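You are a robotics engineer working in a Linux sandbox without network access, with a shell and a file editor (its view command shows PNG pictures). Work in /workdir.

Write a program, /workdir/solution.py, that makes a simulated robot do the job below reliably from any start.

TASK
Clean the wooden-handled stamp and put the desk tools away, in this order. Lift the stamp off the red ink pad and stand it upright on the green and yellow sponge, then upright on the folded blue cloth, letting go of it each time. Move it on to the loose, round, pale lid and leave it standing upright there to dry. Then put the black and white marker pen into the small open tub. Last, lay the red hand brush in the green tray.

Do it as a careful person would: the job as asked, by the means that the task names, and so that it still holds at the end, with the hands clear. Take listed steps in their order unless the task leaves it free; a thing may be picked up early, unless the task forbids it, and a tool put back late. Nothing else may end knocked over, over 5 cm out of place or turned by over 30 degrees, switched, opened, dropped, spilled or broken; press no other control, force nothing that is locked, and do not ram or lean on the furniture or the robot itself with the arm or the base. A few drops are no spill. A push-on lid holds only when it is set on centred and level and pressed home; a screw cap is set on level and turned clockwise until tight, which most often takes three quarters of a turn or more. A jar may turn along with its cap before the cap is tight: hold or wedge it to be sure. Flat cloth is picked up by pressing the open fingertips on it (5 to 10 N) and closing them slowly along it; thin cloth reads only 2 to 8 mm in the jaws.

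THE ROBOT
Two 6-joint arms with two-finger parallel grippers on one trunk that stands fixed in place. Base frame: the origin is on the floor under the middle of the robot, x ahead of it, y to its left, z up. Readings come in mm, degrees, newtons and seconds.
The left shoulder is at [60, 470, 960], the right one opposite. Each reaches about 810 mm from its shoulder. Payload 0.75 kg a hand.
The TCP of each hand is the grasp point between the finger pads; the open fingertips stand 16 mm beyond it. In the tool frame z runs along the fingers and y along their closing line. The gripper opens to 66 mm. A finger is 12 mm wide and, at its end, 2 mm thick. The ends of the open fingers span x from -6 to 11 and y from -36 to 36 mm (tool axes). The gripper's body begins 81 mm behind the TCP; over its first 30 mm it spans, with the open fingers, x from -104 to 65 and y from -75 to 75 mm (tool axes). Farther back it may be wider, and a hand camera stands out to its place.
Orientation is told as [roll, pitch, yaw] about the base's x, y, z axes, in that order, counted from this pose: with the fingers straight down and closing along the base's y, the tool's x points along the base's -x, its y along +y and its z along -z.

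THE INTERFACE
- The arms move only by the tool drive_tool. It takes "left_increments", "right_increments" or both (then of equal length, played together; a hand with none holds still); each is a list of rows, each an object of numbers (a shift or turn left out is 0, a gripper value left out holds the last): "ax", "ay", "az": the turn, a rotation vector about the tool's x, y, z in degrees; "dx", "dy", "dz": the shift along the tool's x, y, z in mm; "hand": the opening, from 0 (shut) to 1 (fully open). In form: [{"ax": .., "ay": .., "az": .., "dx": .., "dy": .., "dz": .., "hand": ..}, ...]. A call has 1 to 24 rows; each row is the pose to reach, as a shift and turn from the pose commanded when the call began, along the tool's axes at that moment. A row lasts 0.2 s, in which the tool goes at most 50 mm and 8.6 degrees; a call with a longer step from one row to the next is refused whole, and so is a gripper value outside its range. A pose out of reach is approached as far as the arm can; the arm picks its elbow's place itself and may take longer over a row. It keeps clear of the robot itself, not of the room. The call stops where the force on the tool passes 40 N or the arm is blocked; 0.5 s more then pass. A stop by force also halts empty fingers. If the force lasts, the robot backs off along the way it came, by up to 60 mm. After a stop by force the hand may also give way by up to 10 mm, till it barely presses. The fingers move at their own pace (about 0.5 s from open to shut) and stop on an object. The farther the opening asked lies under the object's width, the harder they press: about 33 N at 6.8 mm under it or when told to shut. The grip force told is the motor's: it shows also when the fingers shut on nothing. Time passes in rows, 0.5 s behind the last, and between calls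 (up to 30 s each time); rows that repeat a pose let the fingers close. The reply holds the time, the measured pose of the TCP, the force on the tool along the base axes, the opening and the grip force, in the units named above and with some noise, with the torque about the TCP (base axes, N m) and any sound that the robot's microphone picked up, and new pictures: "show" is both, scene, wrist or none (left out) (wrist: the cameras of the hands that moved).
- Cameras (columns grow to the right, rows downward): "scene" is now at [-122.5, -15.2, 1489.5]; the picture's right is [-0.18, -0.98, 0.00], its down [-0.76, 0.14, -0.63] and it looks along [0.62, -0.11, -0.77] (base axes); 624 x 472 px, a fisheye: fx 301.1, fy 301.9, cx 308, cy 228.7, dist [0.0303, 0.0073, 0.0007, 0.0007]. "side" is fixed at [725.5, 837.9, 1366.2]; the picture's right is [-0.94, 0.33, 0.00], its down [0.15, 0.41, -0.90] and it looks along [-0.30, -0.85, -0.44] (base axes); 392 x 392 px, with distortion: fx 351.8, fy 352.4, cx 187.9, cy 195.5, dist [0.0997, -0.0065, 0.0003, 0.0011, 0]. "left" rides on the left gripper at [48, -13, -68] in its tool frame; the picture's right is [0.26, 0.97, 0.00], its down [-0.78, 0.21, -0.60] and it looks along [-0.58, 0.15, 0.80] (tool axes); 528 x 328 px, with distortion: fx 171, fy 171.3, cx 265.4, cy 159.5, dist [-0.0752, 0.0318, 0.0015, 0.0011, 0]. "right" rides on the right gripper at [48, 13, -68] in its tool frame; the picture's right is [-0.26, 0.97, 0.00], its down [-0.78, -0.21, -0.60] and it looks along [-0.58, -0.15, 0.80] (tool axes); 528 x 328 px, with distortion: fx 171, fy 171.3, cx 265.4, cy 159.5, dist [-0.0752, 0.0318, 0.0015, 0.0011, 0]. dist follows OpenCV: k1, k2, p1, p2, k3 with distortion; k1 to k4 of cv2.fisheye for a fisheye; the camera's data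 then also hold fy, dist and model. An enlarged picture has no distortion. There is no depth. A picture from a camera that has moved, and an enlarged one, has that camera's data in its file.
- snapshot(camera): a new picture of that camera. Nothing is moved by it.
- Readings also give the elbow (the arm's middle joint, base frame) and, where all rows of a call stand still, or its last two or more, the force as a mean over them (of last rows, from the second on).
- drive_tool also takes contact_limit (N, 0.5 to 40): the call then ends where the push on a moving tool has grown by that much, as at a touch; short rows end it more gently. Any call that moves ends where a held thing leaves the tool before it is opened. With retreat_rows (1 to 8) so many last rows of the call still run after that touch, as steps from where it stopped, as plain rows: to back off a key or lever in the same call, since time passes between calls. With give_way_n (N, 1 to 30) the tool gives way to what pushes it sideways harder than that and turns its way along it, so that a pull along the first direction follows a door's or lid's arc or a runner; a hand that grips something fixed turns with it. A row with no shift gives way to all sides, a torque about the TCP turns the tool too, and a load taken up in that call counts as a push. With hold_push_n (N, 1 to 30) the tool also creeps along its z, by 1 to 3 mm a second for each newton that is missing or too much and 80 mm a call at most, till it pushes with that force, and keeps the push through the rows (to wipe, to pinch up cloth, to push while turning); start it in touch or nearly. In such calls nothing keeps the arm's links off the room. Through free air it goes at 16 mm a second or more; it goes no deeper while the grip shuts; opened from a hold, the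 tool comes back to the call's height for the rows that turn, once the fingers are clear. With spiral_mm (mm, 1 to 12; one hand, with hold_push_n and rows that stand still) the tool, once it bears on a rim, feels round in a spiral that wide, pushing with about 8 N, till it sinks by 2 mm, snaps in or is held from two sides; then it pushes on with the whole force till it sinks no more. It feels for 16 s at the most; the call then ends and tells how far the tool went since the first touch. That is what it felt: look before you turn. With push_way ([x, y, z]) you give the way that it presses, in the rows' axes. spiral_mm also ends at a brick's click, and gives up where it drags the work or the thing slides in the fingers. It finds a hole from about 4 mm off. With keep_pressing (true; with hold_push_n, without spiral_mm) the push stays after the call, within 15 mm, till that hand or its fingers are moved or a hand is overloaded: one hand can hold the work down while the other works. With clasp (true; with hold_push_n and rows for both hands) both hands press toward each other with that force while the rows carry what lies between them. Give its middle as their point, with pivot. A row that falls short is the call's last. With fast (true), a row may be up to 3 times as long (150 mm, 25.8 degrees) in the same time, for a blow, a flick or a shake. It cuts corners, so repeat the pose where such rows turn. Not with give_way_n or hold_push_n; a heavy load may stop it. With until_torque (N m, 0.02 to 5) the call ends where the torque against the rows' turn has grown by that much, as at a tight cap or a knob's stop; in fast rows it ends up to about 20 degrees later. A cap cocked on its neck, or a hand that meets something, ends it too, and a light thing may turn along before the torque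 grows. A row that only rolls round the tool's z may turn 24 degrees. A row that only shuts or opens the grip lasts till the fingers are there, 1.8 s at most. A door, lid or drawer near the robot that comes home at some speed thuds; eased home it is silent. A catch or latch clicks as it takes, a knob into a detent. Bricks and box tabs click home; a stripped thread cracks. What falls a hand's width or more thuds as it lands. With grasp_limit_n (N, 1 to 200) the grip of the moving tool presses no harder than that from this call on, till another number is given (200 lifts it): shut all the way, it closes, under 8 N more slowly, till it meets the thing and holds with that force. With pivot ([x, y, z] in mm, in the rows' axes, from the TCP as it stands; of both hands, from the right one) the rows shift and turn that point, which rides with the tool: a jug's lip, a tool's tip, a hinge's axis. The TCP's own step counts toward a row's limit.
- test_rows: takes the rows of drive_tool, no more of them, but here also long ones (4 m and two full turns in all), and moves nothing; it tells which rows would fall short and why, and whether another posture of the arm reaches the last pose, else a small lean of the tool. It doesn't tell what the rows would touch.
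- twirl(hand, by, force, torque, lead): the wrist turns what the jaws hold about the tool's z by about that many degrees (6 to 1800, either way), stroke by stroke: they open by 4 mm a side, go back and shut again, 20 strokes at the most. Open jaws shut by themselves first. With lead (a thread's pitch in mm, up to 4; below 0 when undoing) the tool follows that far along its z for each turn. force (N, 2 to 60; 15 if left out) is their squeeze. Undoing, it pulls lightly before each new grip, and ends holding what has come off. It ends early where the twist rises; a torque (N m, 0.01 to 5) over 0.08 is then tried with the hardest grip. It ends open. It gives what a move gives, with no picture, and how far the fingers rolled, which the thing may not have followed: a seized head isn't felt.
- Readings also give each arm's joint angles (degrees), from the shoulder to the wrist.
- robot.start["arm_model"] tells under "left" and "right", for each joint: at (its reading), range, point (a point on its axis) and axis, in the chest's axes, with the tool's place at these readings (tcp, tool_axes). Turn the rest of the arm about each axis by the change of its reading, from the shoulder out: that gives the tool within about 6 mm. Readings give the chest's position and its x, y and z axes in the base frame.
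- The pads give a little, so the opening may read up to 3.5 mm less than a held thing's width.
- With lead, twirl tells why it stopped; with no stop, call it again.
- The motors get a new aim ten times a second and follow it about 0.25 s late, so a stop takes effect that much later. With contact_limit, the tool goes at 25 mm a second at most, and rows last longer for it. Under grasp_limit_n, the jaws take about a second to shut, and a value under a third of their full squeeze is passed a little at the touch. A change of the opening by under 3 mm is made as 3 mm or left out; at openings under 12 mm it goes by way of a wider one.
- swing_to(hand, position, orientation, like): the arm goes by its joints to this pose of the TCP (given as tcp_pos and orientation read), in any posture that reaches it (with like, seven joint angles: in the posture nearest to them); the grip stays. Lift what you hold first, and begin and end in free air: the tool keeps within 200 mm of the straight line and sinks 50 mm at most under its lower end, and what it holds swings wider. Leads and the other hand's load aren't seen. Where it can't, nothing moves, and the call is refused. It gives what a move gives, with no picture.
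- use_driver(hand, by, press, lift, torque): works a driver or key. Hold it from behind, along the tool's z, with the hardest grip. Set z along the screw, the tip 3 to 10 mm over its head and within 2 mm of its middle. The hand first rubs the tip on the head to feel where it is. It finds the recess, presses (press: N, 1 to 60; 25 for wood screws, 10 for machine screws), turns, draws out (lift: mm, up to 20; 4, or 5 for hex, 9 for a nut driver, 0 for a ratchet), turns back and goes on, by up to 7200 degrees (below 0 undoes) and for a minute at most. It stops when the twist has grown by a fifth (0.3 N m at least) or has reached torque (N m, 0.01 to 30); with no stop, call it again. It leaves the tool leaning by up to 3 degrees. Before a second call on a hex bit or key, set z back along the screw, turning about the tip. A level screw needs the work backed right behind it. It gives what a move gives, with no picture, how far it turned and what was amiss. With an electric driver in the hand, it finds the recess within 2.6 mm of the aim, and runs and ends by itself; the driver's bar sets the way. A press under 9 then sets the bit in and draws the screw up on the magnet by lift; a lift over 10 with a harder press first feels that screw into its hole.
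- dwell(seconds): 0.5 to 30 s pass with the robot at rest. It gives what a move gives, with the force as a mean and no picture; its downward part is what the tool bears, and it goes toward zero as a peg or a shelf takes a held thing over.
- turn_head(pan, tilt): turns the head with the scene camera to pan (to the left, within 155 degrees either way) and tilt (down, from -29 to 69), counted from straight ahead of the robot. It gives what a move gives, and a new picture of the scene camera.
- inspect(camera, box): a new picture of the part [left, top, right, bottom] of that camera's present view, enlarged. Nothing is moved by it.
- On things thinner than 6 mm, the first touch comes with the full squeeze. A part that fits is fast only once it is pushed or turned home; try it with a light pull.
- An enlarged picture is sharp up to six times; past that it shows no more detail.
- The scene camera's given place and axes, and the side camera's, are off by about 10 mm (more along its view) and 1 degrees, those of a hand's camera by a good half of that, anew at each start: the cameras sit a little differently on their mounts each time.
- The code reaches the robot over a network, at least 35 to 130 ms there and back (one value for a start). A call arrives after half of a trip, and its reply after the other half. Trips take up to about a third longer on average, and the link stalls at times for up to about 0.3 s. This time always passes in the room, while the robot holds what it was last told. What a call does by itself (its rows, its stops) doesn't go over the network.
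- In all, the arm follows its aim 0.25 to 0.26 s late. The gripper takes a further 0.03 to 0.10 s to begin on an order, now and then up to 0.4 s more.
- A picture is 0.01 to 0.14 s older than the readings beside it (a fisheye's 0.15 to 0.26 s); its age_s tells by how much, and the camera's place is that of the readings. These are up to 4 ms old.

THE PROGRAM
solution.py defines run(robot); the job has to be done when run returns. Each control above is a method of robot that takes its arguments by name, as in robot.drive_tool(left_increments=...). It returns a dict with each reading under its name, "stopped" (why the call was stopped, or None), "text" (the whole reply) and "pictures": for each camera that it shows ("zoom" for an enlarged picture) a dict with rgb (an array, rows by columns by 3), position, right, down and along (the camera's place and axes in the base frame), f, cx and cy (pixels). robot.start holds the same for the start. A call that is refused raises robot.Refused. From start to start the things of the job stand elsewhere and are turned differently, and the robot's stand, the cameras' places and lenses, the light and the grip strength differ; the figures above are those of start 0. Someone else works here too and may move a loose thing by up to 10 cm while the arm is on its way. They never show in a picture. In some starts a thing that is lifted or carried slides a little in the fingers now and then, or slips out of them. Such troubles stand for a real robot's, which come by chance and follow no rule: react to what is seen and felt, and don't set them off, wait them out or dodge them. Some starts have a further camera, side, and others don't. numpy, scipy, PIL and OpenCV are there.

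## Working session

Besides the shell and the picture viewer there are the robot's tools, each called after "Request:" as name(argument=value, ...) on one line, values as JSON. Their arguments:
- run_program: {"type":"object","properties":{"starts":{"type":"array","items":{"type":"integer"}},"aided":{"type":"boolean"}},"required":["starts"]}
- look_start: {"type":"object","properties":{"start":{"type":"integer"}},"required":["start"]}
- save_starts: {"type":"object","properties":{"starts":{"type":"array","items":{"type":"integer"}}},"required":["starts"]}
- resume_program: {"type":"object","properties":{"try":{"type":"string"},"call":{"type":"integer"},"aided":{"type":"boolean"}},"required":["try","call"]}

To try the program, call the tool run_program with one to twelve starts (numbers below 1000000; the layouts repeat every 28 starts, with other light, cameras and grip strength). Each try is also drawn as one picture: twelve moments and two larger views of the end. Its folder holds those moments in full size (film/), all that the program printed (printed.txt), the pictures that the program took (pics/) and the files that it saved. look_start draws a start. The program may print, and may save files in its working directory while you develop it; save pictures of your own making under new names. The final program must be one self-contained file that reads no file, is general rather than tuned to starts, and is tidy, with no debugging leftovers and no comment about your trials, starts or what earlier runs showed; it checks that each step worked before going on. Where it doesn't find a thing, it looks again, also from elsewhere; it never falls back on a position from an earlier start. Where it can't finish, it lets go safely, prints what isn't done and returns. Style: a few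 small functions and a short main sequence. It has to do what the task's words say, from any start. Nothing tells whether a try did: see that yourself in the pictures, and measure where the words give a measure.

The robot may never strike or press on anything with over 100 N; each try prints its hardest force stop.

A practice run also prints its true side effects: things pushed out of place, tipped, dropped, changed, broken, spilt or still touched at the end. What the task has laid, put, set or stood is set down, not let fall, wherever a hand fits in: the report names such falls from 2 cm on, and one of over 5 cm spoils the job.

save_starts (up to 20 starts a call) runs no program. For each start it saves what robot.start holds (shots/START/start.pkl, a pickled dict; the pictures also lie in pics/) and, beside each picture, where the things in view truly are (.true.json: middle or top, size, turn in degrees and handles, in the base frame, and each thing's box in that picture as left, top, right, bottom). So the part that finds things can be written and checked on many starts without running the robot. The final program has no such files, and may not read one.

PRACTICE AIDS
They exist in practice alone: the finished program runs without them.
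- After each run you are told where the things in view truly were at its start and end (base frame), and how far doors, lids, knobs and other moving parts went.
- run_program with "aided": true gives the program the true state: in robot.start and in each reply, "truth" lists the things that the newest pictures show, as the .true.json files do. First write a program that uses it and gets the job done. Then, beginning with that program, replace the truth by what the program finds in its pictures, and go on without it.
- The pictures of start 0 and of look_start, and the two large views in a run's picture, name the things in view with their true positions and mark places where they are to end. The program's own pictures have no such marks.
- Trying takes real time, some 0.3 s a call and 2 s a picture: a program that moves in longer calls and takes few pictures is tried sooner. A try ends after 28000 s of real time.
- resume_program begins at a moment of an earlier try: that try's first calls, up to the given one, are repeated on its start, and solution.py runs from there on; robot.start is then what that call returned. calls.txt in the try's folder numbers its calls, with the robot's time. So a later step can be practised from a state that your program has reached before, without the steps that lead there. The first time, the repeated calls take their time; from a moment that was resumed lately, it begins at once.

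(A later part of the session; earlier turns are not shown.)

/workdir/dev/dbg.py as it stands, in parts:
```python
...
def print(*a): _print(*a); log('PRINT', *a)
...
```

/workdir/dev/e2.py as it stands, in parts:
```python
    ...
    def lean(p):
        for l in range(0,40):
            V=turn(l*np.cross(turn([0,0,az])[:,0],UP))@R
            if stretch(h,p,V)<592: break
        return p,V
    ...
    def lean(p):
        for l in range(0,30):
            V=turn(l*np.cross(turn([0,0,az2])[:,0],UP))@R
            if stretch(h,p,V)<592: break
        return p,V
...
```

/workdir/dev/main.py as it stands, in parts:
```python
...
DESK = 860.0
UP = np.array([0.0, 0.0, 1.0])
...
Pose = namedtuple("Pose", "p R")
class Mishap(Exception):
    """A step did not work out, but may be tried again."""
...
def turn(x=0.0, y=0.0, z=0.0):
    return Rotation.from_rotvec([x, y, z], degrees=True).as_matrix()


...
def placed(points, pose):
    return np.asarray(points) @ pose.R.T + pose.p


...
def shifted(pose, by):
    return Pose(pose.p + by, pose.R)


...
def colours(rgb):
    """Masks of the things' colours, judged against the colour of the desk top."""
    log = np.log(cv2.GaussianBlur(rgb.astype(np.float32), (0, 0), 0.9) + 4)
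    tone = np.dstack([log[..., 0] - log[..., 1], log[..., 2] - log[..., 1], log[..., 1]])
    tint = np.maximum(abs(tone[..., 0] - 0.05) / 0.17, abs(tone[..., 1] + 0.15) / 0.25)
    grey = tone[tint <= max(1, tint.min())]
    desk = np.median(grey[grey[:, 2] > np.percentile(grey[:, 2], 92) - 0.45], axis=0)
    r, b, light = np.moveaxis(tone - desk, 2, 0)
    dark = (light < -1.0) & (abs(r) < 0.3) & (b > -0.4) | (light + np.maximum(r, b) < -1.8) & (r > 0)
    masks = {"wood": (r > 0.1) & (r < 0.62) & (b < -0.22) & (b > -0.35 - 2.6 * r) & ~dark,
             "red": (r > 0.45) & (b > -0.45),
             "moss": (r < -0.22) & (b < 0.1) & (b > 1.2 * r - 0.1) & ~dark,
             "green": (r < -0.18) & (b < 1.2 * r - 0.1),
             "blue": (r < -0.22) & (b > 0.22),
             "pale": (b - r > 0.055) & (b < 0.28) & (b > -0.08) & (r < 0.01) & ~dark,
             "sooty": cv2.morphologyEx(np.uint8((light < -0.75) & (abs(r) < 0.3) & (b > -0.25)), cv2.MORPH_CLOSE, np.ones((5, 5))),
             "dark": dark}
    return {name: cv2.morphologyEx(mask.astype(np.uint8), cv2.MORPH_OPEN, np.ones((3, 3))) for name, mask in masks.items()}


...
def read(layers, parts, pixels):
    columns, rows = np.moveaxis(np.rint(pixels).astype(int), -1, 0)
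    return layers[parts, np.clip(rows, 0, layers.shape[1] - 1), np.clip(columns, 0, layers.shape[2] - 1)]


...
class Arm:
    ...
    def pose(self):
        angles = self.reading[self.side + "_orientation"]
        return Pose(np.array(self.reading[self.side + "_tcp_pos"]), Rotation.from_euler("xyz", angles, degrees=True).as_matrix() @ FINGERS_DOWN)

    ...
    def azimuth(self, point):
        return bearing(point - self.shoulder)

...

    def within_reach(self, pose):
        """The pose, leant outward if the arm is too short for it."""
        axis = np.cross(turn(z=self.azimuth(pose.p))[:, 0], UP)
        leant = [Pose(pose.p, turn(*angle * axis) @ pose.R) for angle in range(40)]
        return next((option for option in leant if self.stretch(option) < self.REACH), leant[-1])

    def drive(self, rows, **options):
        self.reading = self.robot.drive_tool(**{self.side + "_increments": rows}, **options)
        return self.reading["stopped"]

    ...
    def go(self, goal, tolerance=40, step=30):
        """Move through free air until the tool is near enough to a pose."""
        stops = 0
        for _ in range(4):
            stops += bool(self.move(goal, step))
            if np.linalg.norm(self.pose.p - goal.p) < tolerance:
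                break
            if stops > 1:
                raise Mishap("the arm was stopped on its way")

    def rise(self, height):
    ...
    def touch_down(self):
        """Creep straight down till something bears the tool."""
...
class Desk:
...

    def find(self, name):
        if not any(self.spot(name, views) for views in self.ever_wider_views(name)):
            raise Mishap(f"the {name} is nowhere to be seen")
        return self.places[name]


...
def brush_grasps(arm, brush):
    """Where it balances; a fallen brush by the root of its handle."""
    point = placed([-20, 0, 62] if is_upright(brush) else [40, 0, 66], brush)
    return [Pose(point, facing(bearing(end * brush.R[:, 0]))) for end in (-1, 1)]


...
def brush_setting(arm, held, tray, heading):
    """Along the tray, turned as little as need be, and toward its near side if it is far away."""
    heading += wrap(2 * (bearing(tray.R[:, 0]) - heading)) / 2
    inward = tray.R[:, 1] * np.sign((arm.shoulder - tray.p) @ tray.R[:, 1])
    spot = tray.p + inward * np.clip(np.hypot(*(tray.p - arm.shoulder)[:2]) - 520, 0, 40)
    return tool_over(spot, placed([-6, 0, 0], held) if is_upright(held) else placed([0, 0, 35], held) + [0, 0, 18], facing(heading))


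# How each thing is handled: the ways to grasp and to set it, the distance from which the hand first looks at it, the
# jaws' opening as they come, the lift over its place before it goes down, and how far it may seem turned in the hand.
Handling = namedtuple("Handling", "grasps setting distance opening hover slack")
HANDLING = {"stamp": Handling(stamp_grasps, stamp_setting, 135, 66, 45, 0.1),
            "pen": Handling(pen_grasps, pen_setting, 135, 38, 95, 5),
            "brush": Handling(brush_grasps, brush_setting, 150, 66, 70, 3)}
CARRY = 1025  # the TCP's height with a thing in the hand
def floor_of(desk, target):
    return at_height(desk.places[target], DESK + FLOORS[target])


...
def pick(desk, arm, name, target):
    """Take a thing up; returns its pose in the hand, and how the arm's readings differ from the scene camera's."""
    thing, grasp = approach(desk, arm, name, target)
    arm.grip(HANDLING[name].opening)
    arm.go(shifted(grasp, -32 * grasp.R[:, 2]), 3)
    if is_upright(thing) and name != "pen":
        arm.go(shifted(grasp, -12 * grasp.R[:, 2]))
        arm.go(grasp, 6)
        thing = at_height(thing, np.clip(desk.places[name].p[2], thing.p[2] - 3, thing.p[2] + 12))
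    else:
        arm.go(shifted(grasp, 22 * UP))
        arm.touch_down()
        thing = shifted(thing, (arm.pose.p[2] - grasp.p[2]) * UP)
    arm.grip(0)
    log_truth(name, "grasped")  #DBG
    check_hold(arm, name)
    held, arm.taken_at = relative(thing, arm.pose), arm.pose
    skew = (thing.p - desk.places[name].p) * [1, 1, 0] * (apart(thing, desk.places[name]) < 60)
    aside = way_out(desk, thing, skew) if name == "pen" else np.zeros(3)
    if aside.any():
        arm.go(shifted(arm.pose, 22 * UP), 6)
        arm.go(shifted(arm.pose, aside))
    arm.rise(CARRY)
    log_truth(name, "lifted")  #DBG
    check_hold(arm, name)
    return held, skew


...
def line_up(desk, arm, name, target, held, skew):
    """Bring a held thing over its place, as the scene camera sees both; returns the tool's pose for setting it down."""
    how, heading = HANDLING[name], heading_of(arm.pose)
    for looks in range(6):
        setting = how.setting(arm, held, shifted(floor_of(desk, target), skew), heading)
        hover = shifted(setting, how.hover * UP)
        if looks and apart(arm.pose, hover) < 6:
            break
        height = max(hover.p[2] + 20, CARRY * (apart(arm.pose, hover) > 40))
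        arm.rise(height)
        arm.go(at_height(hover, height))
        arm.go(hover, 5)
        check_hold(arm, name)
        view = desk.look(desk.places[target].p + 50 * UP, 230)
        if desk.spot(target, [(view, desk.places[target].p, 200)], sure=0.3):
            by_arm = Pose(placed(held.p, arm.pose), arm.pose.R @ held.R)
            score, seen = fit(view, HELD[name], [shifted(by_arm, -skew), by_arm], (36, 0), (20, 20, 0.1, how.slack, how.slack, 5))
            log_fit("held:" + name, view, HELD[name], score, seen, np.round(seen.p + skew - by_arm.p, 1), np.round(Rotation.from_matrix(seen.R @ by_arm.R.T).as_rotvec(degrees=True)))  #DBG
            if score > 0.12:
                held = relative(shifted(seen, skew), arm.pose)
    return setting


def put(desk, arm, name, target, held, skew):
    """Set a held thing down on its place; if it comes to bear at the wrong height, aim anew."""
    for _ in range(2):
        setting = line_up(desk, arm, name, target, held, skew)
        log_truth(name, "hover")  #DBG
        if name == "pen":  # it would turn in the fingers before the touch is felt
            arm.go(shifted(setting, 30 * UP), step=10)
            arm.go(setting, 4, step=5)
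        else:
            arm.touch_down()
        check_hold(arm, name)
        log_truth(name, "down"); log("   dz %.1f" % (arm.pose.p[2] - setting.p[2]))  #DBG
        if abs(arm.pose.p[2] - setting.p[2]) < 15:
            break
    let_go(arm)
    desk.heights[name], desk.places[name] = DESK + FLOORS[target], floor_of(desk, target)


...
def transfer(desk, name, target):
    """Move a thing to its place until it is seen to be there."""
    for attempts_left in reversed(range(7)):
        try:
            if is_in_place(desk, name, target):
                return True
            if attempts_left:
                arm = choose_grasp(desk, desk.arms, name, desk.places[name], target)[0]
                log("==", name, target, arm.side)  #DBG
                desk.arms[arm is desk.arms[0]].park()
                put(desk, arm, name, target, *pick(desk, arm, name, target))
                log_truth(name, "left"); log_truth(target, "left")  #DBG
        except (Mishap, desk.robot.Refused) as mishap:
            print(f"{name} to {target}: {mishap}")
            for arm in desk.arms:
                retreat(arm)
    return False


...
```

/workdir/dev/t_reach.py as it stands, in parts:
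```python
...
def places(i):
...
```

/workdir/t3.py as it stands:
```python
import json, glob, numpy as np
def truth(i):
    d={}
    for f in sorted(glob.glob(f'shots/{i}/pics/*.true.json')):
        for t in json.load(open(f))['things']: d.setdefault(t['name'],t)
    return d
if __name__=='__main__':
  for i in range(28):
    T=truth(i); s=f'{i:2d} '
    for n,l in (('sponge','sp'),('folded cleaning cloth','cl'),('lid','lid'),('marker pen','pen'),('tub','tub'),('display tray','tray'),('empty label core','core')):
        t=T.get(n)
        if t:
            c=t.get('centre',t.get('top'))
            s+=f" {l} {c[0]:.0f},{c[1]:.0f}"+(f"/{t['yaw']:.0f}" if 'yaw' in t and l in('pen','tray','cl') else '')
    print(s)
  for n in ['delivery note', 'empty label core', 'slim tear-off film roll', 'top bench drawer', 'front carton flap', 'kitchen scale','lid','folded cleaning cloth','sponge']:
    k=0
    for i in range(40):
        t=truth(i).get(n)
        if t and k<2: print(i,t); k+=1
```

```bash
cd /workdir && cat dev/dbg.py dev/build.sh dev/exp.sh dev/d.sh dev/fits.py dev/tools.py dev/t_reach.py; ls dev; ls
```

```text
# ---- development wrapper
import pickle, traceback
_f = open('dbg.txt', 'w'); LOG = []; FITS = []; TRUTH = {}
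NAMES = {'stamp':'rubber stamp','sponge':'sponge','cloth':'folded cleaning cloth','lid':'lid','tub':'small bowl cover tub','pen':'marker pen','brush':'hand brush','tray':'display tray'}
np.set_printoptions(suppress=True, precision=1)
def log(*a): _f.write(' '.join(map(str, a)) + '\n'); _f.flush()
def log_move(arm, goal):
    import sys
    f = sys._getframe(2); names = []
    while f and len(names) < 2 and f.f_code.co_name != '_run': names.append(f'{f.f_code.co_name}'); f = f.f_back
    r = arm.reading; h = arm.side; p = arm.pose
    log(f"   m#{len(LOG)-1}", '<'.join(names), h[0], 't=%.0f' % r['time'], np.round(p.p).astype(int), 'e', np.round(p.p - goal.p, 1), np.round(Rotation.from_matrix(p.R @ goal.R.T).as_rotvec(degrees=True)).astype(int), 'F', np.round(r[h+'_ft_force']).astype(int), 'gap', arm.gap, 'J', np.round(r[h+'_joint angles']).astype(int)[[0,1,3,4,5,6]])
def true_of(name):
    t = TRUTH.get(NAMES.get(name.split(':')[-1]))
    return None if t is None else (t.get('centre', t.get('top')), t.get('yaw'), t.get('tilt'))
def log_truth(name, tag):
    if TRUTH: log('   truth', tag, name, true_of(name))
def log_fit(name, view, shape, score, pose, *more):
    FITS.append((name, view.id, view.eye, [(c, np.array(q)) for c, q in shape.parts], score, None if pose is None else tuple(pose)))
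    log(f'   fit#{view.id}', name, '%.2f' % score, None if pose is None else (np.round(pose.p).astype(int).tolist(), round(bearing(pose.R[:, 0]))), *more, true_of(name) if TRUTH and name != 'tips' else '')
class Recorder:
    def __init__(s, r): s.r = r; s.start = r.start; s.Refused = r.Refused; LOG.append(('start', r.start, {}))
    def __getattr__(s, n):
        def call(**kw):
            rep = getattr(s.r, n)(**kw)
            for t in rep.get('truth', []) or []:
                k = 'small bowl cover tub' if t['name'] == 'tub' else t['name']
                if 'centre' in t or k not in TRUTH or 'centre' not in TRUTH[k]: TRUTH[k] = t
            for p in (rep.get('pictures') or {}).values(): p['id'] = len(LOG)
            LOG.append((n, rep, kw)); return rep
        return call
_run = run; _print = print
def print(*a): _print(*a); log('PRINT', *a)
def run(robot):
    try: _run(Recorder(robot))
    except Exception: log(traceback.format_exc()); raise
    finally: pickle.dump((LOG, FITS), open('log.pkl', 'wb'))
#!/bin/bash
cd /workdir/dev
if [ "$1" = final ]; then grep -v '#DBG' main.py > ../solution.py; else cat main.py dbg.py > ../solution.py; fi
python3 -c "import ast;ast.parse(open('/workdir/solution.py').read())" && wc -l ../solution.py
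#!/bin/bash
# usage: exp.sh expfile  -> solution.py = main + exp (overrides run) + dbg
cd /workdir/dev; cat main.py $1 dbg.py > ../solution.py
#!/bin/bash
# d.sh RUN [from to] : compact debug log
grep -n "" /workdir/runs/$1/dbg.txt | grep -v ' tips ' | sed -E 's/  +/ /g; s/\[ /[/g; s/\.0([],)])/\1/g; s/ gap [0-9.]+ J/ J/' | cut -c1-150 | awk -F: -v a=${2:-1} -v b=${3:-9999} '$1>=a && $1<=b'
# usage: fits.py RUN names(comma, prefix) [cols] [w] [ids] [mask]
from tools import *
import sys,os; os.chdir('/workdir'); load_main(globals())
ims=[];labs=[]
for run_ in sys.argv[1].split(','):
  L,F=load2('runs/'+run_); names=sys.argv[2].split(','); ids=eval(sys.argv[5]) if len(sys.argv)>5 else None
  for name,i,eye,parts,score,pose in F:
    if any(name.startswith(n) for n in names) and (not ids or i in ids):
        v=View(L[i][1]['pictures']['zoom']); v.eye=eye
        im=overlay(v,[(Shape(parts,[],0,0),None if pose is None else Pose(*pose),(0,255,0))])
        if len(sys.argv)>6: im=np.vstack([im,paint(v)])
        ims.append(im); labs.append(f'{i} {name} {score:.2f}')
mont(ims,'m.png',int(sys.argv[3]),int(sys.argv[4]),labs)
import sys; sys.path.insert(0,'/workdir'); sys.path.insert(0,'/workdir/dev')
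import numpy as np, cv2
from base import project as dproject
from lg import pics, load
from mont import mont
def pinhole(p,box=None,size=None):
    """imitate inspect from a raw picture"""
    if 'model' not in p: return p
    H,W=p['rgb'].shape[:2]; size=size or W
    box=box or [100,0,428,328]
    K=np.array([[p['f'],0,p['cx']],[0,p['fy'],p['cy']],[0,0,1]])
    c=np.array([[box[0],(box[1]+box[3])/2],[box[2],(box[1]+box[3])/2],[(box[0]+box[2])/2,box[1]],[(box[0]+box[2])/2,box[3]]],float)[:,None]
    n=(cv2.fisheye.undistortPoints(c,K,p['dist']) if p['model']=='fisheye' else cv2.undistortPoints(c,K,p['dist']))[:,0]
    lo,hi=n.min(0),n.max(0); f=size/(hi-lo).max(); cx,cy=size/2-f*(lo+hi)/2
    u,v=np.meshgrid(np.arange(size),np.arange(size))
    P=p['position']+1000*(((u-cx)/f)[...,None]*p['right']+((v-cy)/f)[...,None]*p['down']+p['along'])
    m=dproject(p,P.reshape(-1,3)).reshape(size,size,2).astype(np.float32)
    return dict(rgb=cv2.remap(p['rgb'],m[...,0],m[...,1],cv2.INTER_LINEAR,borderMode=cv2.BORDER_REPLICATE),position=p['position'],right=p['right'],down=p['down'],along=p['along'],f=f,cx=cx,cy=cy)
COL=dict(wood=(255,160,0),red=(255,0,0),moss=(0,110,60),green=(60,255,0),blue=(0,60,255),pale=(0,255,255),dark=(90,0,90),white=(255,255,255))
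def paint(v):
    im=(v.rgb*0.6).astype(np.uint8)
    for k,m in v.masks.items():
        if k in COL: im[m>0]=COL[k]
    return np.ascontiguousarray(im[...,::-1])
NAMES={'stamp':'rubber stamp','sponge':'sponge','cloth':'folded cleaning cloth','lid':'lid','tub':'small bowl cover tub','pen':'marker pen','brush':'hand brush','tray':'display tray'}
def true_pose(T,n,ns):
    t=T[NAMES[n]]; c=np.array(t.get('centre',t.get('top')),float)
    if n=='sponge': q=np.array(t['corners']); e=[q[1]-q[0],q[2]-q[1]]; yaw=ns['bearing'](max(e,key=lambda v:np.hypot(*v[:2])))
    else: yaw=t['yaw']
    if n=='brush': yaw+=180
    z=t['foot_top_z'][0] if n in('stamp','brush') else 860
    return ns['Pose'](np.array([c[0],c[1],z]),ns['turn'](z=yaw))
def overlay(v,items,up=1):
    im=np.ascontiguousarray(v.rgb[...,::-1]); im=cv2.resize(im,None,fx=up,fy=up,interpolation=cv2.INTER_CUBIC)
    for shape,pose,col in items:
        if pose is None: continue
        for q in v.project(v.outline(shape,pose,250)[0]): cv2.circle(im,tuple(np.round(np.clip((q+.5)*up-.5,-2e4,2e4)*8).astype(int).tolist()),8,col,-1,cv2.LINE_AA,3)
    return im
def replay(run):
    T={}
    for i,(tag,rep,st) in enumerate(load(run)):
        for t in rep.get('truth',[]) or []:
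            n='small bowl cover tub' if t['name']=='tub' else t['name']
            if 'centre' in t or n not in T or 'centre' not in T[n]: T[n]=t
        yield i,tag,rep,st,T
def load_main(ns):
    exec(''.join(l for l in open('/workdir/dev/main.py') if '#DBG' not in l or 'self.rgb' in l),ns)
def load2(run):
    import pickle
    return pickle.load(open(f'{run}/log.pkl','rb'))
def crop(im,c,w):
    c=np.clip(np.array(c).astype(int),0,np.array(im.shape[1::-1])); im=np.pad(im,((w,w),(w,w),(0,0))); return im[c[1]:c[1]+2*w,c[0]:c[0]+2*w].copy()
import sys; sys.path.insert(0,'/workdir/dev')
from tools import *
import os; os.chdir('/workdir')
from t3 import truth
load_main(globals())
class R: start={}
class D: pass
def bend(arm,pose):
    w=pose.p-200*pose.R[:,2]-arm.shoulder; s=np.linalg.norm(w)
    pitch=np.degrees(np.arcsin(w[2]/s)-np.arccos(min(s/606,1)))
    fore=turn(z=bearing(w))@turn(y=-pitch)[:,0]
    return np.degrees(np.arccos(fore@pose.R[:,2]))*np.sign(fore[2]-pose.R[2,2])
def places(i):
    T=truth(i); P={}
    if 'small bowl cover tub' not in T and 'tub' in T: T['small bowl cover tub']=T['tub']
    for n in NAMES:
        if NAMES[n] not in T: continue
        try: P[n]=true_pose(T,n,globals())
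        except Exception:
            t=T[NAMES[n]]; q=t.get('centre',t.get('top')); P[n]=Pose(np.array([q[0],q[1],860.+14*(n=='stamp')]),turn(z=(t.get('yaw') or 0)+180*(n=='brush')))
    return P
if __name__=='__main__':
  for i in range(28):
    d=D(); d.places=places(i); d.arms=[Arm(R,'left',1,15),Arm(R,'right',-1,-100)]; s=f'{i:2d}'
    for name,target in STEPS:
        if name not in d.places or target not in d.places: s+=' | ?'; continue
        arm,c=choose_grasp(d,d.arms,name,d.places[name],target); how=HANDLING[name]; th=d.places[name]; g=how.grasps(arm,th)[c]
        st=how.setting(arm,relative(th,g),floor_of(d,target),bearing(g.R[:,1])-90)
        s+=f" | {arm.side[0]}{c} s{arm.stretch(g):.0f},{arm.stretch(st):.0f}"+(f" b{bend(arm,st):.0f}" if name!='brush' else '')+(f" r{arm.to_polar(g)[5]:.0f}" if name!='stamp' else '')+(f",{arm.to_polar(st)[5]:.0f}" if name=='brush' else '')
        d.places[name]=Pose(placed(relative(th,g).p,st),st.R@relative(th,g).R)
    print(s)
base.py
build.sh
col.py
d.sh
dbg.py
e1.py
e2.py
err.py
exp.sh
fits.py
head.py
main.py
main_v1.py
motion.py
t_col.py
t_decoy.py
t_fing.py
t_fit.py
t_opt.py
t_plan.py
t_reach.py
t_shape.py
t_survey.py
t_x.py
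tools.py
vis.py
vis0.py
vis1.py
x1.py
dev
lg.py
m.png
m2.png
m_scene0.png
m_scene1.png
m_side0.png
m_side1.png
mont.py
pics
runs
shots
solution.py
start0
t1.py
t2.py
t3.py
truths.txt
```

```bash
cd /workdir && cp dev/main.py dev/main_v2.py && python3 - <<'E'
s=open('dev/main.py').read()
def rep(a,b,n=1):
    global s
    assert s.count(a)==n,(a,s.count(a))
    s=s.replace(a,b)
rep('''    def within_reach(self, pose):
        """The pose, leant outward if the arm is too short for it."""
        axis = np.cross(turn(z=self.azimuth(pose.p))[:, 0], UP)
        leant = [Pose(pose.p, turn(*angle * axis) @ pose.R) for angle in range(40)]
''','''    def within_reach(self, pose, drop=0):
        """The pose, leant outward about a point so far below the TCP if the arm is too short for it."""
        axis = np.cross(turn(z=self.azimuth(pose.p))[:, 0], UP)
        leans = [turn(*angle * axis) for angle in range(40)]
        leant = [Pose(pose.p + drop * (lean[:, 2] - UP), lean @ pose.R) for lean in leans]
''')
rep('''            if np.linalg.norm(self.pose.p - goal.p) < tolerance:
                break
            if stops > 1:
                raise Mishap("the arm was stopped on its way")
''','''            if np.linalg.norm(self.pose.p - goal.p) < tolerance or stops > 1:
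                break
        if np.linalg.norm(self.pose.p - goal.p) > 40:
            raise Mishap("the arm did not get to its goal")
''')
rep('''        for _ in range(4):
            before = self.pose.p[2]
            self.drive([{}] * 16, hold_push_n=1.5,''','''        for _ in range(6):
            before = self.pose.p[2]
            self.drive([{}] * 12, hold_push_n=4,''')
rep("placed([-20, 0, 62] if is_upright","placed([-20, 0, 67] if is_upright")
rep("np.clip(np.hypot(*(tray.p - arm.shoulder)[:2]) - 520, 0, 40)","np.clip(np.hypot(*(tray.p - arm.shoulder)[:2]) - 510, 0, 44)")
rep('''        setting = how.setting(arm, held, shifted(floor_of(desk, target), skew), heading)
''','''        setting = arm.within_reach(how.setting(arm, held, shifted(floor_of(desk, target), skew), heading), drop=60)
''')
rep('''        if name == "pen":  # it would turn in the fingers before the touch is felt
            arm.go(shifted(setting, 30 * UP), step=10)
            arm.go(setting, 4, step=5)
        else:
            arm.touch_down()
''','''        arm.go(shifted(setting, 22 * UP), step=10)
        if name == "pen":  # it would turn in the fingers before the touch is felt
            arm.go(shifted(setting, 10 * UP), 4, step=5)
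        else:
            arm.touch_down()
''')
rep('''            print(f"{name} to {target}: {mishap}")
            for arm in desk.arms:
''','''            print(f"{name} to {target}: {mishap}")
            desk.forget(name)
            for arm in desk.arms:
''')
rep('''    def find(self, name):
''','''    def forget(self, name):
        self.places.pop(name, None)
        self.heights[name] = min(self.heights.get(name, DESK), DESK + 14)

    def find(self, name):
''')
rep('''"red": (r > 0.45) & (b > -0.45),''','''"red": (r > 0.45) & (b > -0.45) | (r > 0.8),''')
open('dev/main.py','w').write(s)
E
dev/build.sh; python3 dev/t_reach.py; cat dev/x1.py; cat dev/t_survey.py
```

```text
815 ../solution.py
 0 | l0 s337,507 b46 | l3 s417,553 b14 | l3 s553,338 b-14 | l1 s578,541 b32 r-105 | r1 s462,598 r58,65
 1 | l0 s345,493 b44 | l1 s460,516 b33 | r0 s531,412 b33 | r1 s387,313 b-33 r62 | r0 s280,431 r73,101
 2 | l0 s369,492 b44 | l3 s401,532 b10 | r1 s545,353 b16 | r1 s215,320 b-32 r-120 | r0 s279,411 r-100,-79
 3 | l0 s355,509 b46 | l3 s418,529 b10 | r3 s523,309 b-16 | r1 s404,432 b-29 r-29 | r1 s257,429 r-96,-79
 4 | l0 s353,517 b47 | l2 s453,525 b22 | r1 s519,370 b17 | r1 s388,353 b-31 r-78 | r0 s252,425 r71,81
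 5 | l0 s367,466 b41 | l3 s374,553 b14 | r3 s553,350 b-13 | r1 s371,343 b-31 r46 | r0 s276,469 r-110,-53
 6 | l0 s284,254 b36 | l0 s254,465 b39 | l0 s465,417 b34 | r1 s405,324 b-32 r13 | r0 s240,513 r-98,-17
 7 | l1 s390,531 b37 | l3 s475,537 b11 | r0 s465,335 b29 | r0 s378,369 b-31 r-37 | r1 s292,483 r-77,-87
 8 | l2 s271,544 b27 | l2 s544,541 b25 | l3 s516,340 b-14 | r0 s464,496 b30 r-132 | r0 s381,575 r62,76
 9 | l0 s356,487 b43 | l3 s396,542 b12 | r1 s525,366 b17 | r1 s380,349 b-31 r-72 | r1 s268,434 r-61,-68
10 | l0 s304,414 b37 | l0 s414,514 b45 | l0 s514,423 b34 | r1 s462,426 b-29 r39 | r1 s360,453 r58,69
11 | l0 s277,354 b34 | l0 s354,508 b45 | l0 s508,402 b32 | r1 s450,398 b-30 r140 | r0 s259,460 r71,90
12 | l0 s304,502 b45 | l2 s438,532 b23 | l3 s507,332 b-15 | r0 s530,485 b29 r-11 | r0 s289,457 r68,77
13 | l0 s427,480 b43 | r2 s545,462 b13 | r0 s525,333 b29 | r1 s319,371 b-31 r5 | r1 s272,416 r-91,-78
14 | l0 s372,522 b48 | l2 s458,512 b20 | r0 s507,384 b31 | r1 s351,330 b-32 r27 | r1 s263,423 r-75,-102
15 | l0 s341,473 b42 | l1 s439,511 b33 | r0 s535,417 b34 | r0 s390,381 b-30 r34 | r0 s286,423 r-109,-67
16 | l0 s298,437 b38 | l1 s403,517 b34 | l1 s517,394 b19 | r1 s437,398 b-30 r79 | r0 s248,425 r76,76
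17 | l0 s371,474 b42 | l3 s382,550 b14 | r1 s525,351 b16 | r1 s383,345 b-31 r5 | r1 s258,426 r70,93
18 | l0 s410,472 b42 | l3 s380,553 b14 | r0 s535,348 b29 | r0 s326,359 b-31 r44 | r0 s279,379 r-51,-75
19 | l0 s292,447 b39 | l0 s447,497 b43 | l0 s497,421 b34 | r0 s444,408 b-30 r29 | r0 s305,466 r48,78
20 | l0 s347,434 b38 | l2 s369,534 b24 | r1 s540,376 b17 | r1 s400,383 b-30 r-39 | r1 s254,402 r-87,-82
21 | l0 s386,518 b48 | l3 s428,553 b14 | r1 s515,336 b15 | r0 s334,318 b-32 r109 | r0 s252,438 r-79,-87
22 | l0 s383,481 b43 | l3 s390,553 b14 | r1 s540,340 b15 | r1 s280,332 b-32 r66 | r1 s342,426 r-59,-89
23 | l0 s369,490 b44 | r2 s554,489 b17 | r1 s518,353 b16 | r0 s327,336 b-32 r105 | r0 s302,455 r-88,-86
24 | l1 s385,505 b33 | l3 s449,553 b14 | r1 s518,306 b14 | r0 s297,381 b-30 r47 | r1 s299,477 r-80,-78
25 | l0 s360,477 b42 | l2 s413,531 b23 | r1 s513,362 b17 | r1 s399,314 b-33 r114 | r1 s279,454 r86,81
26 | l0 s291,381 b35 | l1 s347,507 b32 | l0 s540,419 b34 | r1 s460,413 b-30 r91 | r1 s296,424 r59,65
27 | l0 s300,488 b44 | l3 s397,526 b9 | l3 s526,340 b-14 | r1 s406,346 b-31 r-128 | r0 s251,442 r78,69

def run(robot):
    side = 'left' if robot.start['left_finger_gap'] < 60 else 'right'
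    arm = Arm(robot, side, 1 if side == 'left' else -1, 15)
    name = 'stamp' if side == 'left' else 'pen'
    print(np.round(arm.pose.p, 1), arm.reading[side+'_ft_force'])
    for k in range(4):
        t0 = arm.reading['time']
        arm.drive([{}] * 8, hold_push_n=2, push_way=(-UP @ arm.pose.R).tolist())
        r = arm.reading
        print(k, 'dt %.1f' % (r['time'] - t0), np.round(arm.pose.p, 1), r[side+'_ft_force'], true_of(name), r['stopped'])
        if k == 0: print(r['text'][:600])
    arm.grip(0 if side == 'right' else 60)
    print(np.round(arm.pose.p, 1), arm.gap, arm.reading[side+'_ft_force'], true_of(name))
    arm.move(shifted(arm.pose, 60 * UP), step=10)
    print(np.round(arm.pose.p, 1), arm.gap, arm.reading[side+'_ft_force'], true_of(name))
from tools import *
import time,sys,glob
from t3 import truth
import os; os.chdir('/workdir')
load_main(globals())
ims=[]; show=sys.argv[2].split(',') if len(sys.argv)>2 else []
for run_ in sorted(glob.glob(sys.argv[1])):
    r=int(run_.split('start')[1]); L,_=load2(run_); T=truth(r%28)
    if 'small bowl cover tub' not in T: T['small bowl cover tub']=T['tub']
    views=[(View(rep['pictures']['zoom']),t,380) for rep,t in zip([rep for n,rep,kw in L if n=='inspect'],Desk.TILES)]; out=f'{r}: '; t0=time.time()
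    for n in SHAPES:
        F=[(*search(v,SHAPES[n],Pose(np.r_[p[:2],DESK+14*(n=='stamp')],np.eye(3)),rad),v) for v,p,rad in views]
        s,P,v=max(F,key=lambda f:f[0])
        t=T[NAMES[n]]; c=np.array(t.get('centre',t.get('top')))
        wrong=max([f[0] for f in F if f[1] is not None and np.hypot(*(f[1].p-c)[:2])>45]+[0])
        out+=f'{n} {s:.2f}/{wrong:.2f} {None if P is None else np.round(P.p-c)[:2].astype(int)} | '
        if wrong>0.4: print('   wrong',n,[np.round(f[1].p) for f in F if f[0]==wrong])
        if n in show:
            v=min(views,key=lambda w:abs(w[1][1]-c[1]))[0] if P is None or np.hypot(*(P.p-c)[:2])>45 else v
            w=int(v.scale(c)*(190 if n in('tray','brush') else 120 if n=='cloth' else 80))
            a=crop(overlay(v,[(SHAPES[n],P,(0,255,0))],2),2*v.project(c),2*w); b=cv2.resize(crop(paint(v),v.project(c),w),a.shape[:2]); ims.append(np.vstack([a[w//2:-w//2],b[w//2:-w//2]]))
    print(out,round(time.time()-t0,1))
k=len(show)
if ims: mont([ims[i] for j in range(k) for i in range(j,len(ims),k)],'m.png',len(ims)//k,280,['']*len(ims))
```

```bash
cd /workdir && python3 - <<'E'
s=open('dev/main.py').read()
def rep(a,b,n=1):
    global s
    assert s.count(a)==n,(a,s.count(a))
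    s=s.replace(a,b)
rep("arm.go(shifted(setting, 10 * UP), 4, step=5)","arm.go(setting, 4, step=5)")
rep("    return held, skew\n","    return held, skew + HANDLING[name].sag * UP\n")
rep("[shifted(by_arm, -skew), by_arm]","[shifted(by_arm, -skew), shifted(by_arm, -skew * UP)]")
rep('''# jaws' opening as they come, the lift over its place before it goes down, and how far it may seem turned in the hand.
Handling = namedtuple("Handling", "grasps setting distance opening hover slack")
HANDLING = {"stamp": Handling(stamp_grasps, stamp_setting, 135, 66, 45, 0.1),
            "pen": Handling(pen_grasps, pen_setting, 135, 38, 95, 5),
            "brush": Handling(brush_grasps, brush_setting, 150, 66, 70, 3)}''','''# jaws' opening as they come, the lift over its place before it goes down, how far it may seem turned in the hand, and
# how much more the hand sags when it sets the thing than when it grasps it.
Handling = namedtuple("Handling", "grasps setting distance opening hover slack sag")
HANDLING = {"stamp": Handling(stamp_grasps, stamp_setting, 135, 66, 45, 0.1, 0),
            "pen": Handling(pen_grasps, pen_setting, 135, 38, 95, 5, 10),
            "brush": Handling(brush_grasps, brush_setting, 150, 66, 70, 3, 0)}''')
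open('dev/main.py','w').write(s)
E
dev/build.sh
```

```text
816 ../solution.py
```

Request:
run_program(starts=[0,8,3,7,10,12], aided=true)

```text
start 0: the program ran to its end; ended at 452 s after 294 calls; force stops 0; side effects: none; picture: runs/013_start0/film.png
truly, at the start (base frame, mm): rubber stamp middle [424.0, 299.0, 913.0], turned -90.0 degrees; sponge middle [625.0, 342.0, 876.0]; folded cleaning cloth middle [732.0, 168.0, 870.0], turned -83.0 degrees; lid middle [440.0, 139.0, 865.0], turned -90.0 degrees; marker pen middle [421.0, 17.0, 869.0], turned -161.0 degrees; tub top [557.0, 36.0, 864.0], turned -102.0 degrees; hand brush middle [459.0, -280.0, 899.0], turned -99.0 degrees; display tray top [639.0, -253.0, 864.0], turned -94.0 degrees; ink pad middle [460.0, 299.0, 868.0], turned -90.0 degrees; small bowl cover tub middle [557.0, 36.0, 894.0], turned -102.0 degrees
truly, at the end (base frame, mm): rubber stamp middle [445.0, 137.0, 908.0], turned -106.0 degrees; sponge middle [625.0, 342.0, 876.0]; folded cleaning cloth middle [732.0, 168.0, 870.0], turned -83.0 degrees; lid middle [441.0, 138.0, 865.0], turned -90.0 degrees; marker pen middle [560.0, 17.0, 919.0], turned -68.0 degrees; tub top [558.0, 34.0, 864.0], turned -103.0 degrees; hand brush middle [585.0, -240.0, 882.0], turned -99.0 degrees; display tray top [629.0, -253.0, 864.0], turned -92.0 degrees; delivery note middle [570.0, 499.0, 860.0], turned -90.0 degrees; ink pad middle [459.0, 299.0, 868.0], turned -90.0 degrees
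truly, parts that move: top bench drawer slides from 0 (shut) to 400 (open) mm: 0 at the start, 0 to 0 on the way, 0 at the end; front carton flap turns from 0 (shut) to 150 (open) degrees: 128 at the start, 128 to 128 on the way, 128 at the end; kitchen scale tare button slides from 0 (shut) to 2 (open) mm: -0 at the start, -0 to -0 on the way, -0 at the end; clear key slides from 0 (shut) to 4 (open) mm: -0 at the start, -0 to -0 on the way, -0 at the end; right carton flap turns from 0 (shut) to 150 (open) degrees: 112 at the start, 112 to 112 on the way, 112 at the end; back carton flap turns from 0 (shut) to 150 (open) degrees: 102 at the start, 102 to 102 on the way, 102 at the end; right cupboard door turns from 0 (shut) to 105 (open) degrees: 0 at the start, 0 to 0 on the way, 0 at the end; left cupboard door turns from 0 (shut) to 105 (open) degrees: 0 at the start, 0 to 0 on the way, 0 at the end
brush to tray: the brush is nowhere to be seen
brush to tray: the brush is nowhere to be seen
brush to tray: the brush is nowhere to be seen
brush to tray: the brush is nowhere to be seen
brush to tray: the brush is nowhere to be seen
Not done: brush to tray

start 8: the program ran to its end; ended at 268 s after 195 calls; force stops 0; side effects: none; picture: runs/013_start8/film.png
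truly, at the start (base frame, mm): rubber stamp middle [424.0, 296.0, 913.0], turned -90.0 degrees; sponge middle [735.0, 362.0, 876.0]; folded cleaning cloth middle [666.0, 156.0, 870.0], turned 133.0 degrees; lid middle [440.0, 136.0, 865.0], turned -90.0 degrees; marker pen middle [381.0, -114.0, 869.0], turned 92.0 degrees; tub top [428.0, 21.0, 864.0], turned 112.0 degrees; hand brush middle [383.0, -387.0, 899.0], turned 79.0 degrees; display tray top [619.0, -284.0, 864.0], turned -83.0 degrees; small bowl cover tub middle [428.0, 21.0, 894.0], turned 112.0 degrees; ink pad middle [460.0, 296.0, 868.0], turned -90.0 degrees
truly, at the end (base frame, mm): rubber stamp middle [445.0, 133.0, 908.0], turned -105.0 degrees; sponge middle [734.0, 362.0, 876.0]; folded cleaning cloth middle [667.0, 156.0, 870.0], turned 133.0 degrees; lid middle [441.0, 135.0, 865.0], turned -90.0 degrees; marker pen middle [437.0, 39.0, 917.0], turned 74.0 degrees; tub top [426.0, 23.0, 864.0], turned 112.0 degrees; hand brush middle [584.0, -304.0, 903.0], turned 99.0 degrees; display tray top [619.0, -284.0, 864.0], turned -83.0 degrees; delivery note middle [570.0, 496.0, 860.0], turned -90.0 degrees; ink pad middle [461.0, 299.0, 868.0], turned -91.0 degrees
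truly, parts that move: top bench drawer slides from 0 (shut) to 400 (open) mm: 0 at the start, 0 to 0 on the way, 0 at the end; front carton flap turns from 0 (shut) to 150 (open) degrees: 128 at the start, 128 to 128 on the way, 128 at the end; kitchen scale tare button slides from 0 (shut) to 2 (open) mm: -0 at the start, -0 to -0 on the way, -0 at the end; left carton flap turns from 0 (shut) to 150 (open) degrees: 108 at the start, 108 to 108 on the way, 108 at the end; clear key slides from 0 (shut) to 4 (open) mm: -0 at the start, -0 to -0 on the way, -0 at the end; right carton flap turns from 0 (shut) to 150 (open) degrees: 112 at the start, 112 to 112 on the way, 112 at the end; right cupboard door turns from 0 (shut) to 105 (open) degrees: 0 at the start, 0 to 0 on the way, 0 at the end
pen to tub: the pen is not where it was
Done.

start 3: the program ran to its end; ended at 260 s after 185 calls; force stops 0; side effects: none; picture: runs/013_start3/film.png
truly, at the start (base frame, mm): rubber stamp middle [274.0, 105.0, 913.0], turned -90.0 degrees; sponge middle [567.0, 187.0, 876.0]; folded cleaning cloth middle [569.0, -5.0, 870.0], turned -47.0 degrees; lid middle [290.0, -55.0, 865.0], turned -90.0 degrees; marker pen middle [268.0, -188.0, 869.0], turned 21.0 degrees; tub top [539.0, -206.0, 864.0], turned -124.0 degrees; hand brush middle [251.0, -505.0, 899.0], turned 79.0 degrees; display tray top [455.0, -497.0, 864.0], turned 99.0 degrees; kitchen scale middle [555.0, 480.0, 869.0], turned 0.0 degrees; delivery note middle [420.0, 305.0, 860.0], turned -90.0 degrees; empty label core middle [530.0, 285.0, 891.0], turned -90.0 degrees; small bowl cover tub middle [539.0, -206.0, 894.0], turned -124.0 degrees; kitchen scale tare button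 middle [610.0, 394.0, 879.0], slid to -0.0 (shut 0.0, open 2.0); display tray middle [455.0, -497.0, 880.0], turned 99.0 degrees; print key middle [693.0, 412.0, 901.0], slid to -0.0 (shut 0.0, open 4.0); clear key middle [693.0, 354.0, 901.0], slid to -0.0 (shut 0.0, open 4.0)
truly, at the end (base frame, mm): rubber stamp middle [291.0, -56.0, 908.0], turned -60.0 degrees; sponge middle [565.0, 187.0, 876.0]; folded cleaning cloth middle [570.0, -6.0, 870.0], turned -47.0 degrees; lid middle [291.0, -53.0, 865.0], turned -90.0 degrees; marker pen middle [548.0, -192.0, 919.0], turned 45.0 degrees; tub top [541.0, -207.0, 864.0], turned -125.0 degrees; hand brush middle [464.0, -534.0, 903.0], turned 96.0 degrees; display tray top [455.0, -497.0, 864.0], turned 99.0 degrees; kitchen scale middle [555.0, 480.0, 869.0], turned 0.0 degrees; delivery note middle [420.0, 305.0, 860.0], turned -90.0 degrees; empty label core middle [530.0, 285.0, 891.0], turned -90.0 degrees
truly, parts that move: kitchen scale tare button slides from 0 (shut) to 2 (open) mm: -0 at the start, -0 to -0 on the way, -0 at the end; print key slides from 0 (shut) to 4 (open) mm: -0 at the start, -0 to -0 on the way, -0 at the end; clear key slides from 0 (shut) to 4 (open) mm: -0 at the start, -0 to -0 on the way, -0 at the end; top bench drawer slides from 0 (shut) to 400 (open) mm: 0 at the start, 0 to 0 on the way, 0 at the end; front carton flap turns from 0 (shut) to 150 (open) degrees: 128 at the start, 128 to 128 on the way, 128 at the end; left carton flap turns from 0 (shut) to 150 (open) degrees: 108 at the start, 108 to 108 on the way, 108 at the end; station power switch turns from -12 (shut) to 12 (open) degrees: 12 at the start, 12 to 12 on the way, 12 at the end; right carton flap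 turns from 0 (shut) to 150 (open) degrees: 112 at the start, 112 to 112 on the way, 112 at the end
Done.

start 7: the program ran to its end; ended at 282 s after 210 calls; force stops 0; side effects: none; picture: runs/013_start7/film.png
truly, at the start (base frame, mm): rubber stamp middle [274.0, 21.0, 913.0], turned -90.0 degrees; sponge middle [573.0, 89.0, 876.0]; folded cleaning cloth middle [460.0, -109.0, 870.0], turned 0.0 degrees; lid middle [290.0, -139.0, 865.0], turned -90.0 degrees; marker pen middle [315.0, -267.0, 869.0], turned 177.0 degrees; tub top [501.0, -279.0, 864.0], turned -10.0 degrees; hand brush middle [282.0, -572.0, 899.0], turned 83.0 degrees; display tray top [505.0, -551.0, 864.0], turned 84.0 degrees; small bowl cover tub middle [501.0, -279.0, 894.0], turned -10.0 degrees; kitchen scale middle [555.0, 396.0, 869.0], turned 0.0 degrees; delivery note middle [420.0, 221.0, 860.0], turned -90.0 degrees; display tray middle [505.0, -551.0, 880.0], turned 84.0 degrees; empty label core middle [530.0, 201.0, 891.0], turned -90.0 degrees
truly, at the end (base frame, mm): rubber stamp middle [290.0, -137.0, 908.0], turned -65.0 degrees; sponge middle [572.0, 89.0, 876.0]; folded cleaning cloth middle [460.0, -110.0, 870.0], turned 0.0 degrees; lid middle [290.0, -138.0, 865.0], turned -90.0 degrees; marker pen middle [517.0, -265.0, 919.0], turned -120.0 degrees; tub top [500.0, -275.0, 864.0], turned -11.0 degrees; hand brush middle [505.0, -559.0, 903.0], turned 87.0 degrees; display tray top [505.0, -551.0, 864.0], turned 84.0 degrees; kitchen scale middle [555.0, 396.0, 869.0], turned 0.0 degrees
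truly, parts that move: top bench drawer slides from 0 (shut) to 400 (open) mm: 0 at the start, 0 to 0 on the way, 0 at the end; kitchen scale tare button slides from 0 (shut) to 2 (open) mm: -0 at the start, -0 to -0 on the way, -0 at the end; front carton flap turns from 0 (shut) to 150 (open) degrees: 128 at the start, 128 to 128 on the way, 128 at the end; left carton flap turns from 0 (shut) to 150 (open) degrees: 108 at the start, 108 to 108 on the way, 108 at the end; clear key slides from 0 (shut) to 4 (open) mm: -0 at the start, -0 to -0 on the way, -0 at the end; station power switch turns from -12 (shut) to 12 (open) degrees: 12 at the start, 12 to 12 on the way, 12 at the end; right carton flap turns from 0 (shut) to 150 (open) degrees: 112 at the start, 112 to 112 on the way, 112 at the end; right cupboard door turns from 0 (shut) to 105 (open) degrees: 0 at the start, 0 to 0 on the way, 0 at the end
pen to tub: the pen is not in the hand
Done.

start 10: the program ran to its end; ended at 225 s after 176 calls; force stops 0; side effects: none; picture: runs/013_start10/film.png
truly, at the start (base frame, mm): rubber stamp middle [324.0, 218.0, 913.0], turned -90.0 degrees; sponge middle [497.0, 274.0, 876.0]; folded cleaning cloth middle [510.0, 88.0, 870.0], turned 0.0 degrees; lid middle [340.0, 58.0, 865.0], turned -90.0 degrees; marker pen middle [271.0, -113.0, 869.0], turned 102.0 degrees; tub top [437.0, -82.0, 864.0], turned 179.0 degrees; hand brush middle [330.0, -281.0, 899.0], turned -90.0 degrees; display tray top [461.0, -329.0, 864.0], turned 87.0 degrees; small bowl cover tub middle [437.0, -82.0, 894.0], turned 179.0 degrees; ink pad middle [360.0, 218.0, 868.0], turned -90.0 degrees; display tray middle [461.0, -329.0, 880.0], turned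 87.0 degrees
truly, at the end (base frame, mm): rubber stamp middle [339.0, 54.0, 908.0], turned -104.0 degrees; sponge middle [498.0, 276.0, 876.0]; folded cleaning cloth middle [510.0, 89.0, 870.0], turned 0.0 degrees; lid middle [340.0, 58.0, 865.0], turned -90.0 degrees; marker pen middle [444.0, -76.0, 918.0], turned 76.0 degrees; hand brush middle [470.0, -317.0, 903.0], turned -92.0 degrees; display tray top [461.0, -329.0, 864.0], turned 87.0 degrees; delivery note middle [470.0, 418.0, 860.0], turned -90.0 degrees; empty label core middle [580.0, 398.0, 891.0], turned -90.0 degrees; kitchen scale middle [605.0, 593.0, 869.0], turned 0.0 degrees; ink pad middle [360.0, 223.0, 868.0], turned -91.0 degrees
truly, parts that move: kitchen scale tare button slides from 0 (shut) to 2 (open) mm: -0 at the start, -0 to -0 on the way, -0 at the end; top bench drawer slides from 0 (shut) to 400 (open) mm: 0 at the start, 0 to 0 on the way, 0 at the end; front carton flap turns from 0 (shut) to 150 (open) degrees: 128 at the start, 128 to 128 on the way, 128 at the end; clear key slides from 0 (shut) to 4 (open) mm: -0 at the start, -0 to -0 on the way, -0 at the end; left carton flap turns from 0 (shut) to 150 (open) degrees: 108 at the start, 108 to 108 on the way, 108 at the end; right carton flap turns from 0 (shut) to 150 (open) degrees: 112 at the start, 112 to 112 on the way, 112 at the end; left cupboard door turns from 0 (shut) to 105 (open) degrees: 0 at the start, 0 to 0 on the way, 0 at the end; right cupboard door turns from 0 (shut) to 105 (open) degrees: 0 at the start, 0 to 0 on the way, 0 at the end
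Done.

start 12: the program ran to its end; ended at 248 s after 188 calls; force stops 0; side effects: none; picture: runs/013_start12/film.png
truly, at the start (base frame, mm): rubber stamp middle [324.0, 218.0, 913.0], turned -90.0 degrees; sponge middle [599.0, 272.0, 876.0]; folded cleaning cloth middle [611.0, 83.0, 870.0], turned 113.0 degrees; lid middle [340.0, 58.0, 865.0], turned -90.0 degrees; marker pen middle [303.0, -62.0, 869.0], turned -133.0 degrees; tub top [525.0, -87.0, 864.0], turned 108.0 degrees; hand brush middle [281.0, -412.0, 899.0], turned 87.0 degrees; display tray top [479.0, -429.0, 864.0], turned -96.0 degrees; ink pad middle [360.0, 218.0, 868.0], turned -90.0 degrees; small bowl cover tub middle [525.0, -87.0, 894.0], turned 108.0 degrees; display tray middle [479.0, -429.0, 880.0], turned -96.0 degrees
truly, at the end (base frame, mm): rubber stamp middle [345.0, 53.0, 908.0], turned -99.0 degrees; sponge middle [600.0, 273.0, 876.0]; folded cleaning cloth middle [611.0, 82.0, 870.0], turned 113.0 degrees; lid middle [341.0, 57.0, 865.0], turned -90.0 degrees; marker pen middle [530.0, -70.0, 918.0], turned 74.0 degrees; tub top [525.0, -86.0, 864.0], turned 108.0 degrees; hand brush middle [491.0, -451.0, 903.0], turned 87.0 degrees; display tray top [479.0, -429.0, 864.0], turned -96.0 degrees; delivery note middle [470.0, 418.0, 860.0], turned -90.0 degrees; empty label core middle [580.0, 398.0, 891.0], turned -90.0 degrees; kitchen scale middle [605.0, 593.0, 869.0], turned 0.0 degrees; ink pad middle [362.0, 221.0, 868.0], turned -91.0 degrees
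truly, parts that move: kitchen scale tare button slides from 0 (shut) to 2 (open) mm: -0 at the start, -0 to -0 on the way, -0 at the end; top bench drawer slides from 0 (shut) to 400 (open) mm: 0 at the start, 0 to 0 on the way, 0 at the end; front carton flap turns from 0 (shut) to 150 (open) degrees: 128 at the start, 128 to 128 on the way, 128 at the end; left carton flap turns from 0 (shut) to 150 (open) degrees: 108 at the start, 108 to 108 on the way, 108 at the end; clear key slides from 0 (shut) to 4 (open) mm: -0 at the start, -0 to -0 on the way, -0 at the end; print key slides from 0 (shut) to 4 (open) mm: -0 at the start, -0 to -0 on the way, -0 at the end; station power switch turns from -12 (shut) to 12 (open) degrees: 12 at the start, 12 to 12 on the way, 12 at the end; right carton flap turns from 0 (shut) to 150 (open) degrees: 112 at the start, 112 to 112 on the way, 112 at the end
Done.
```

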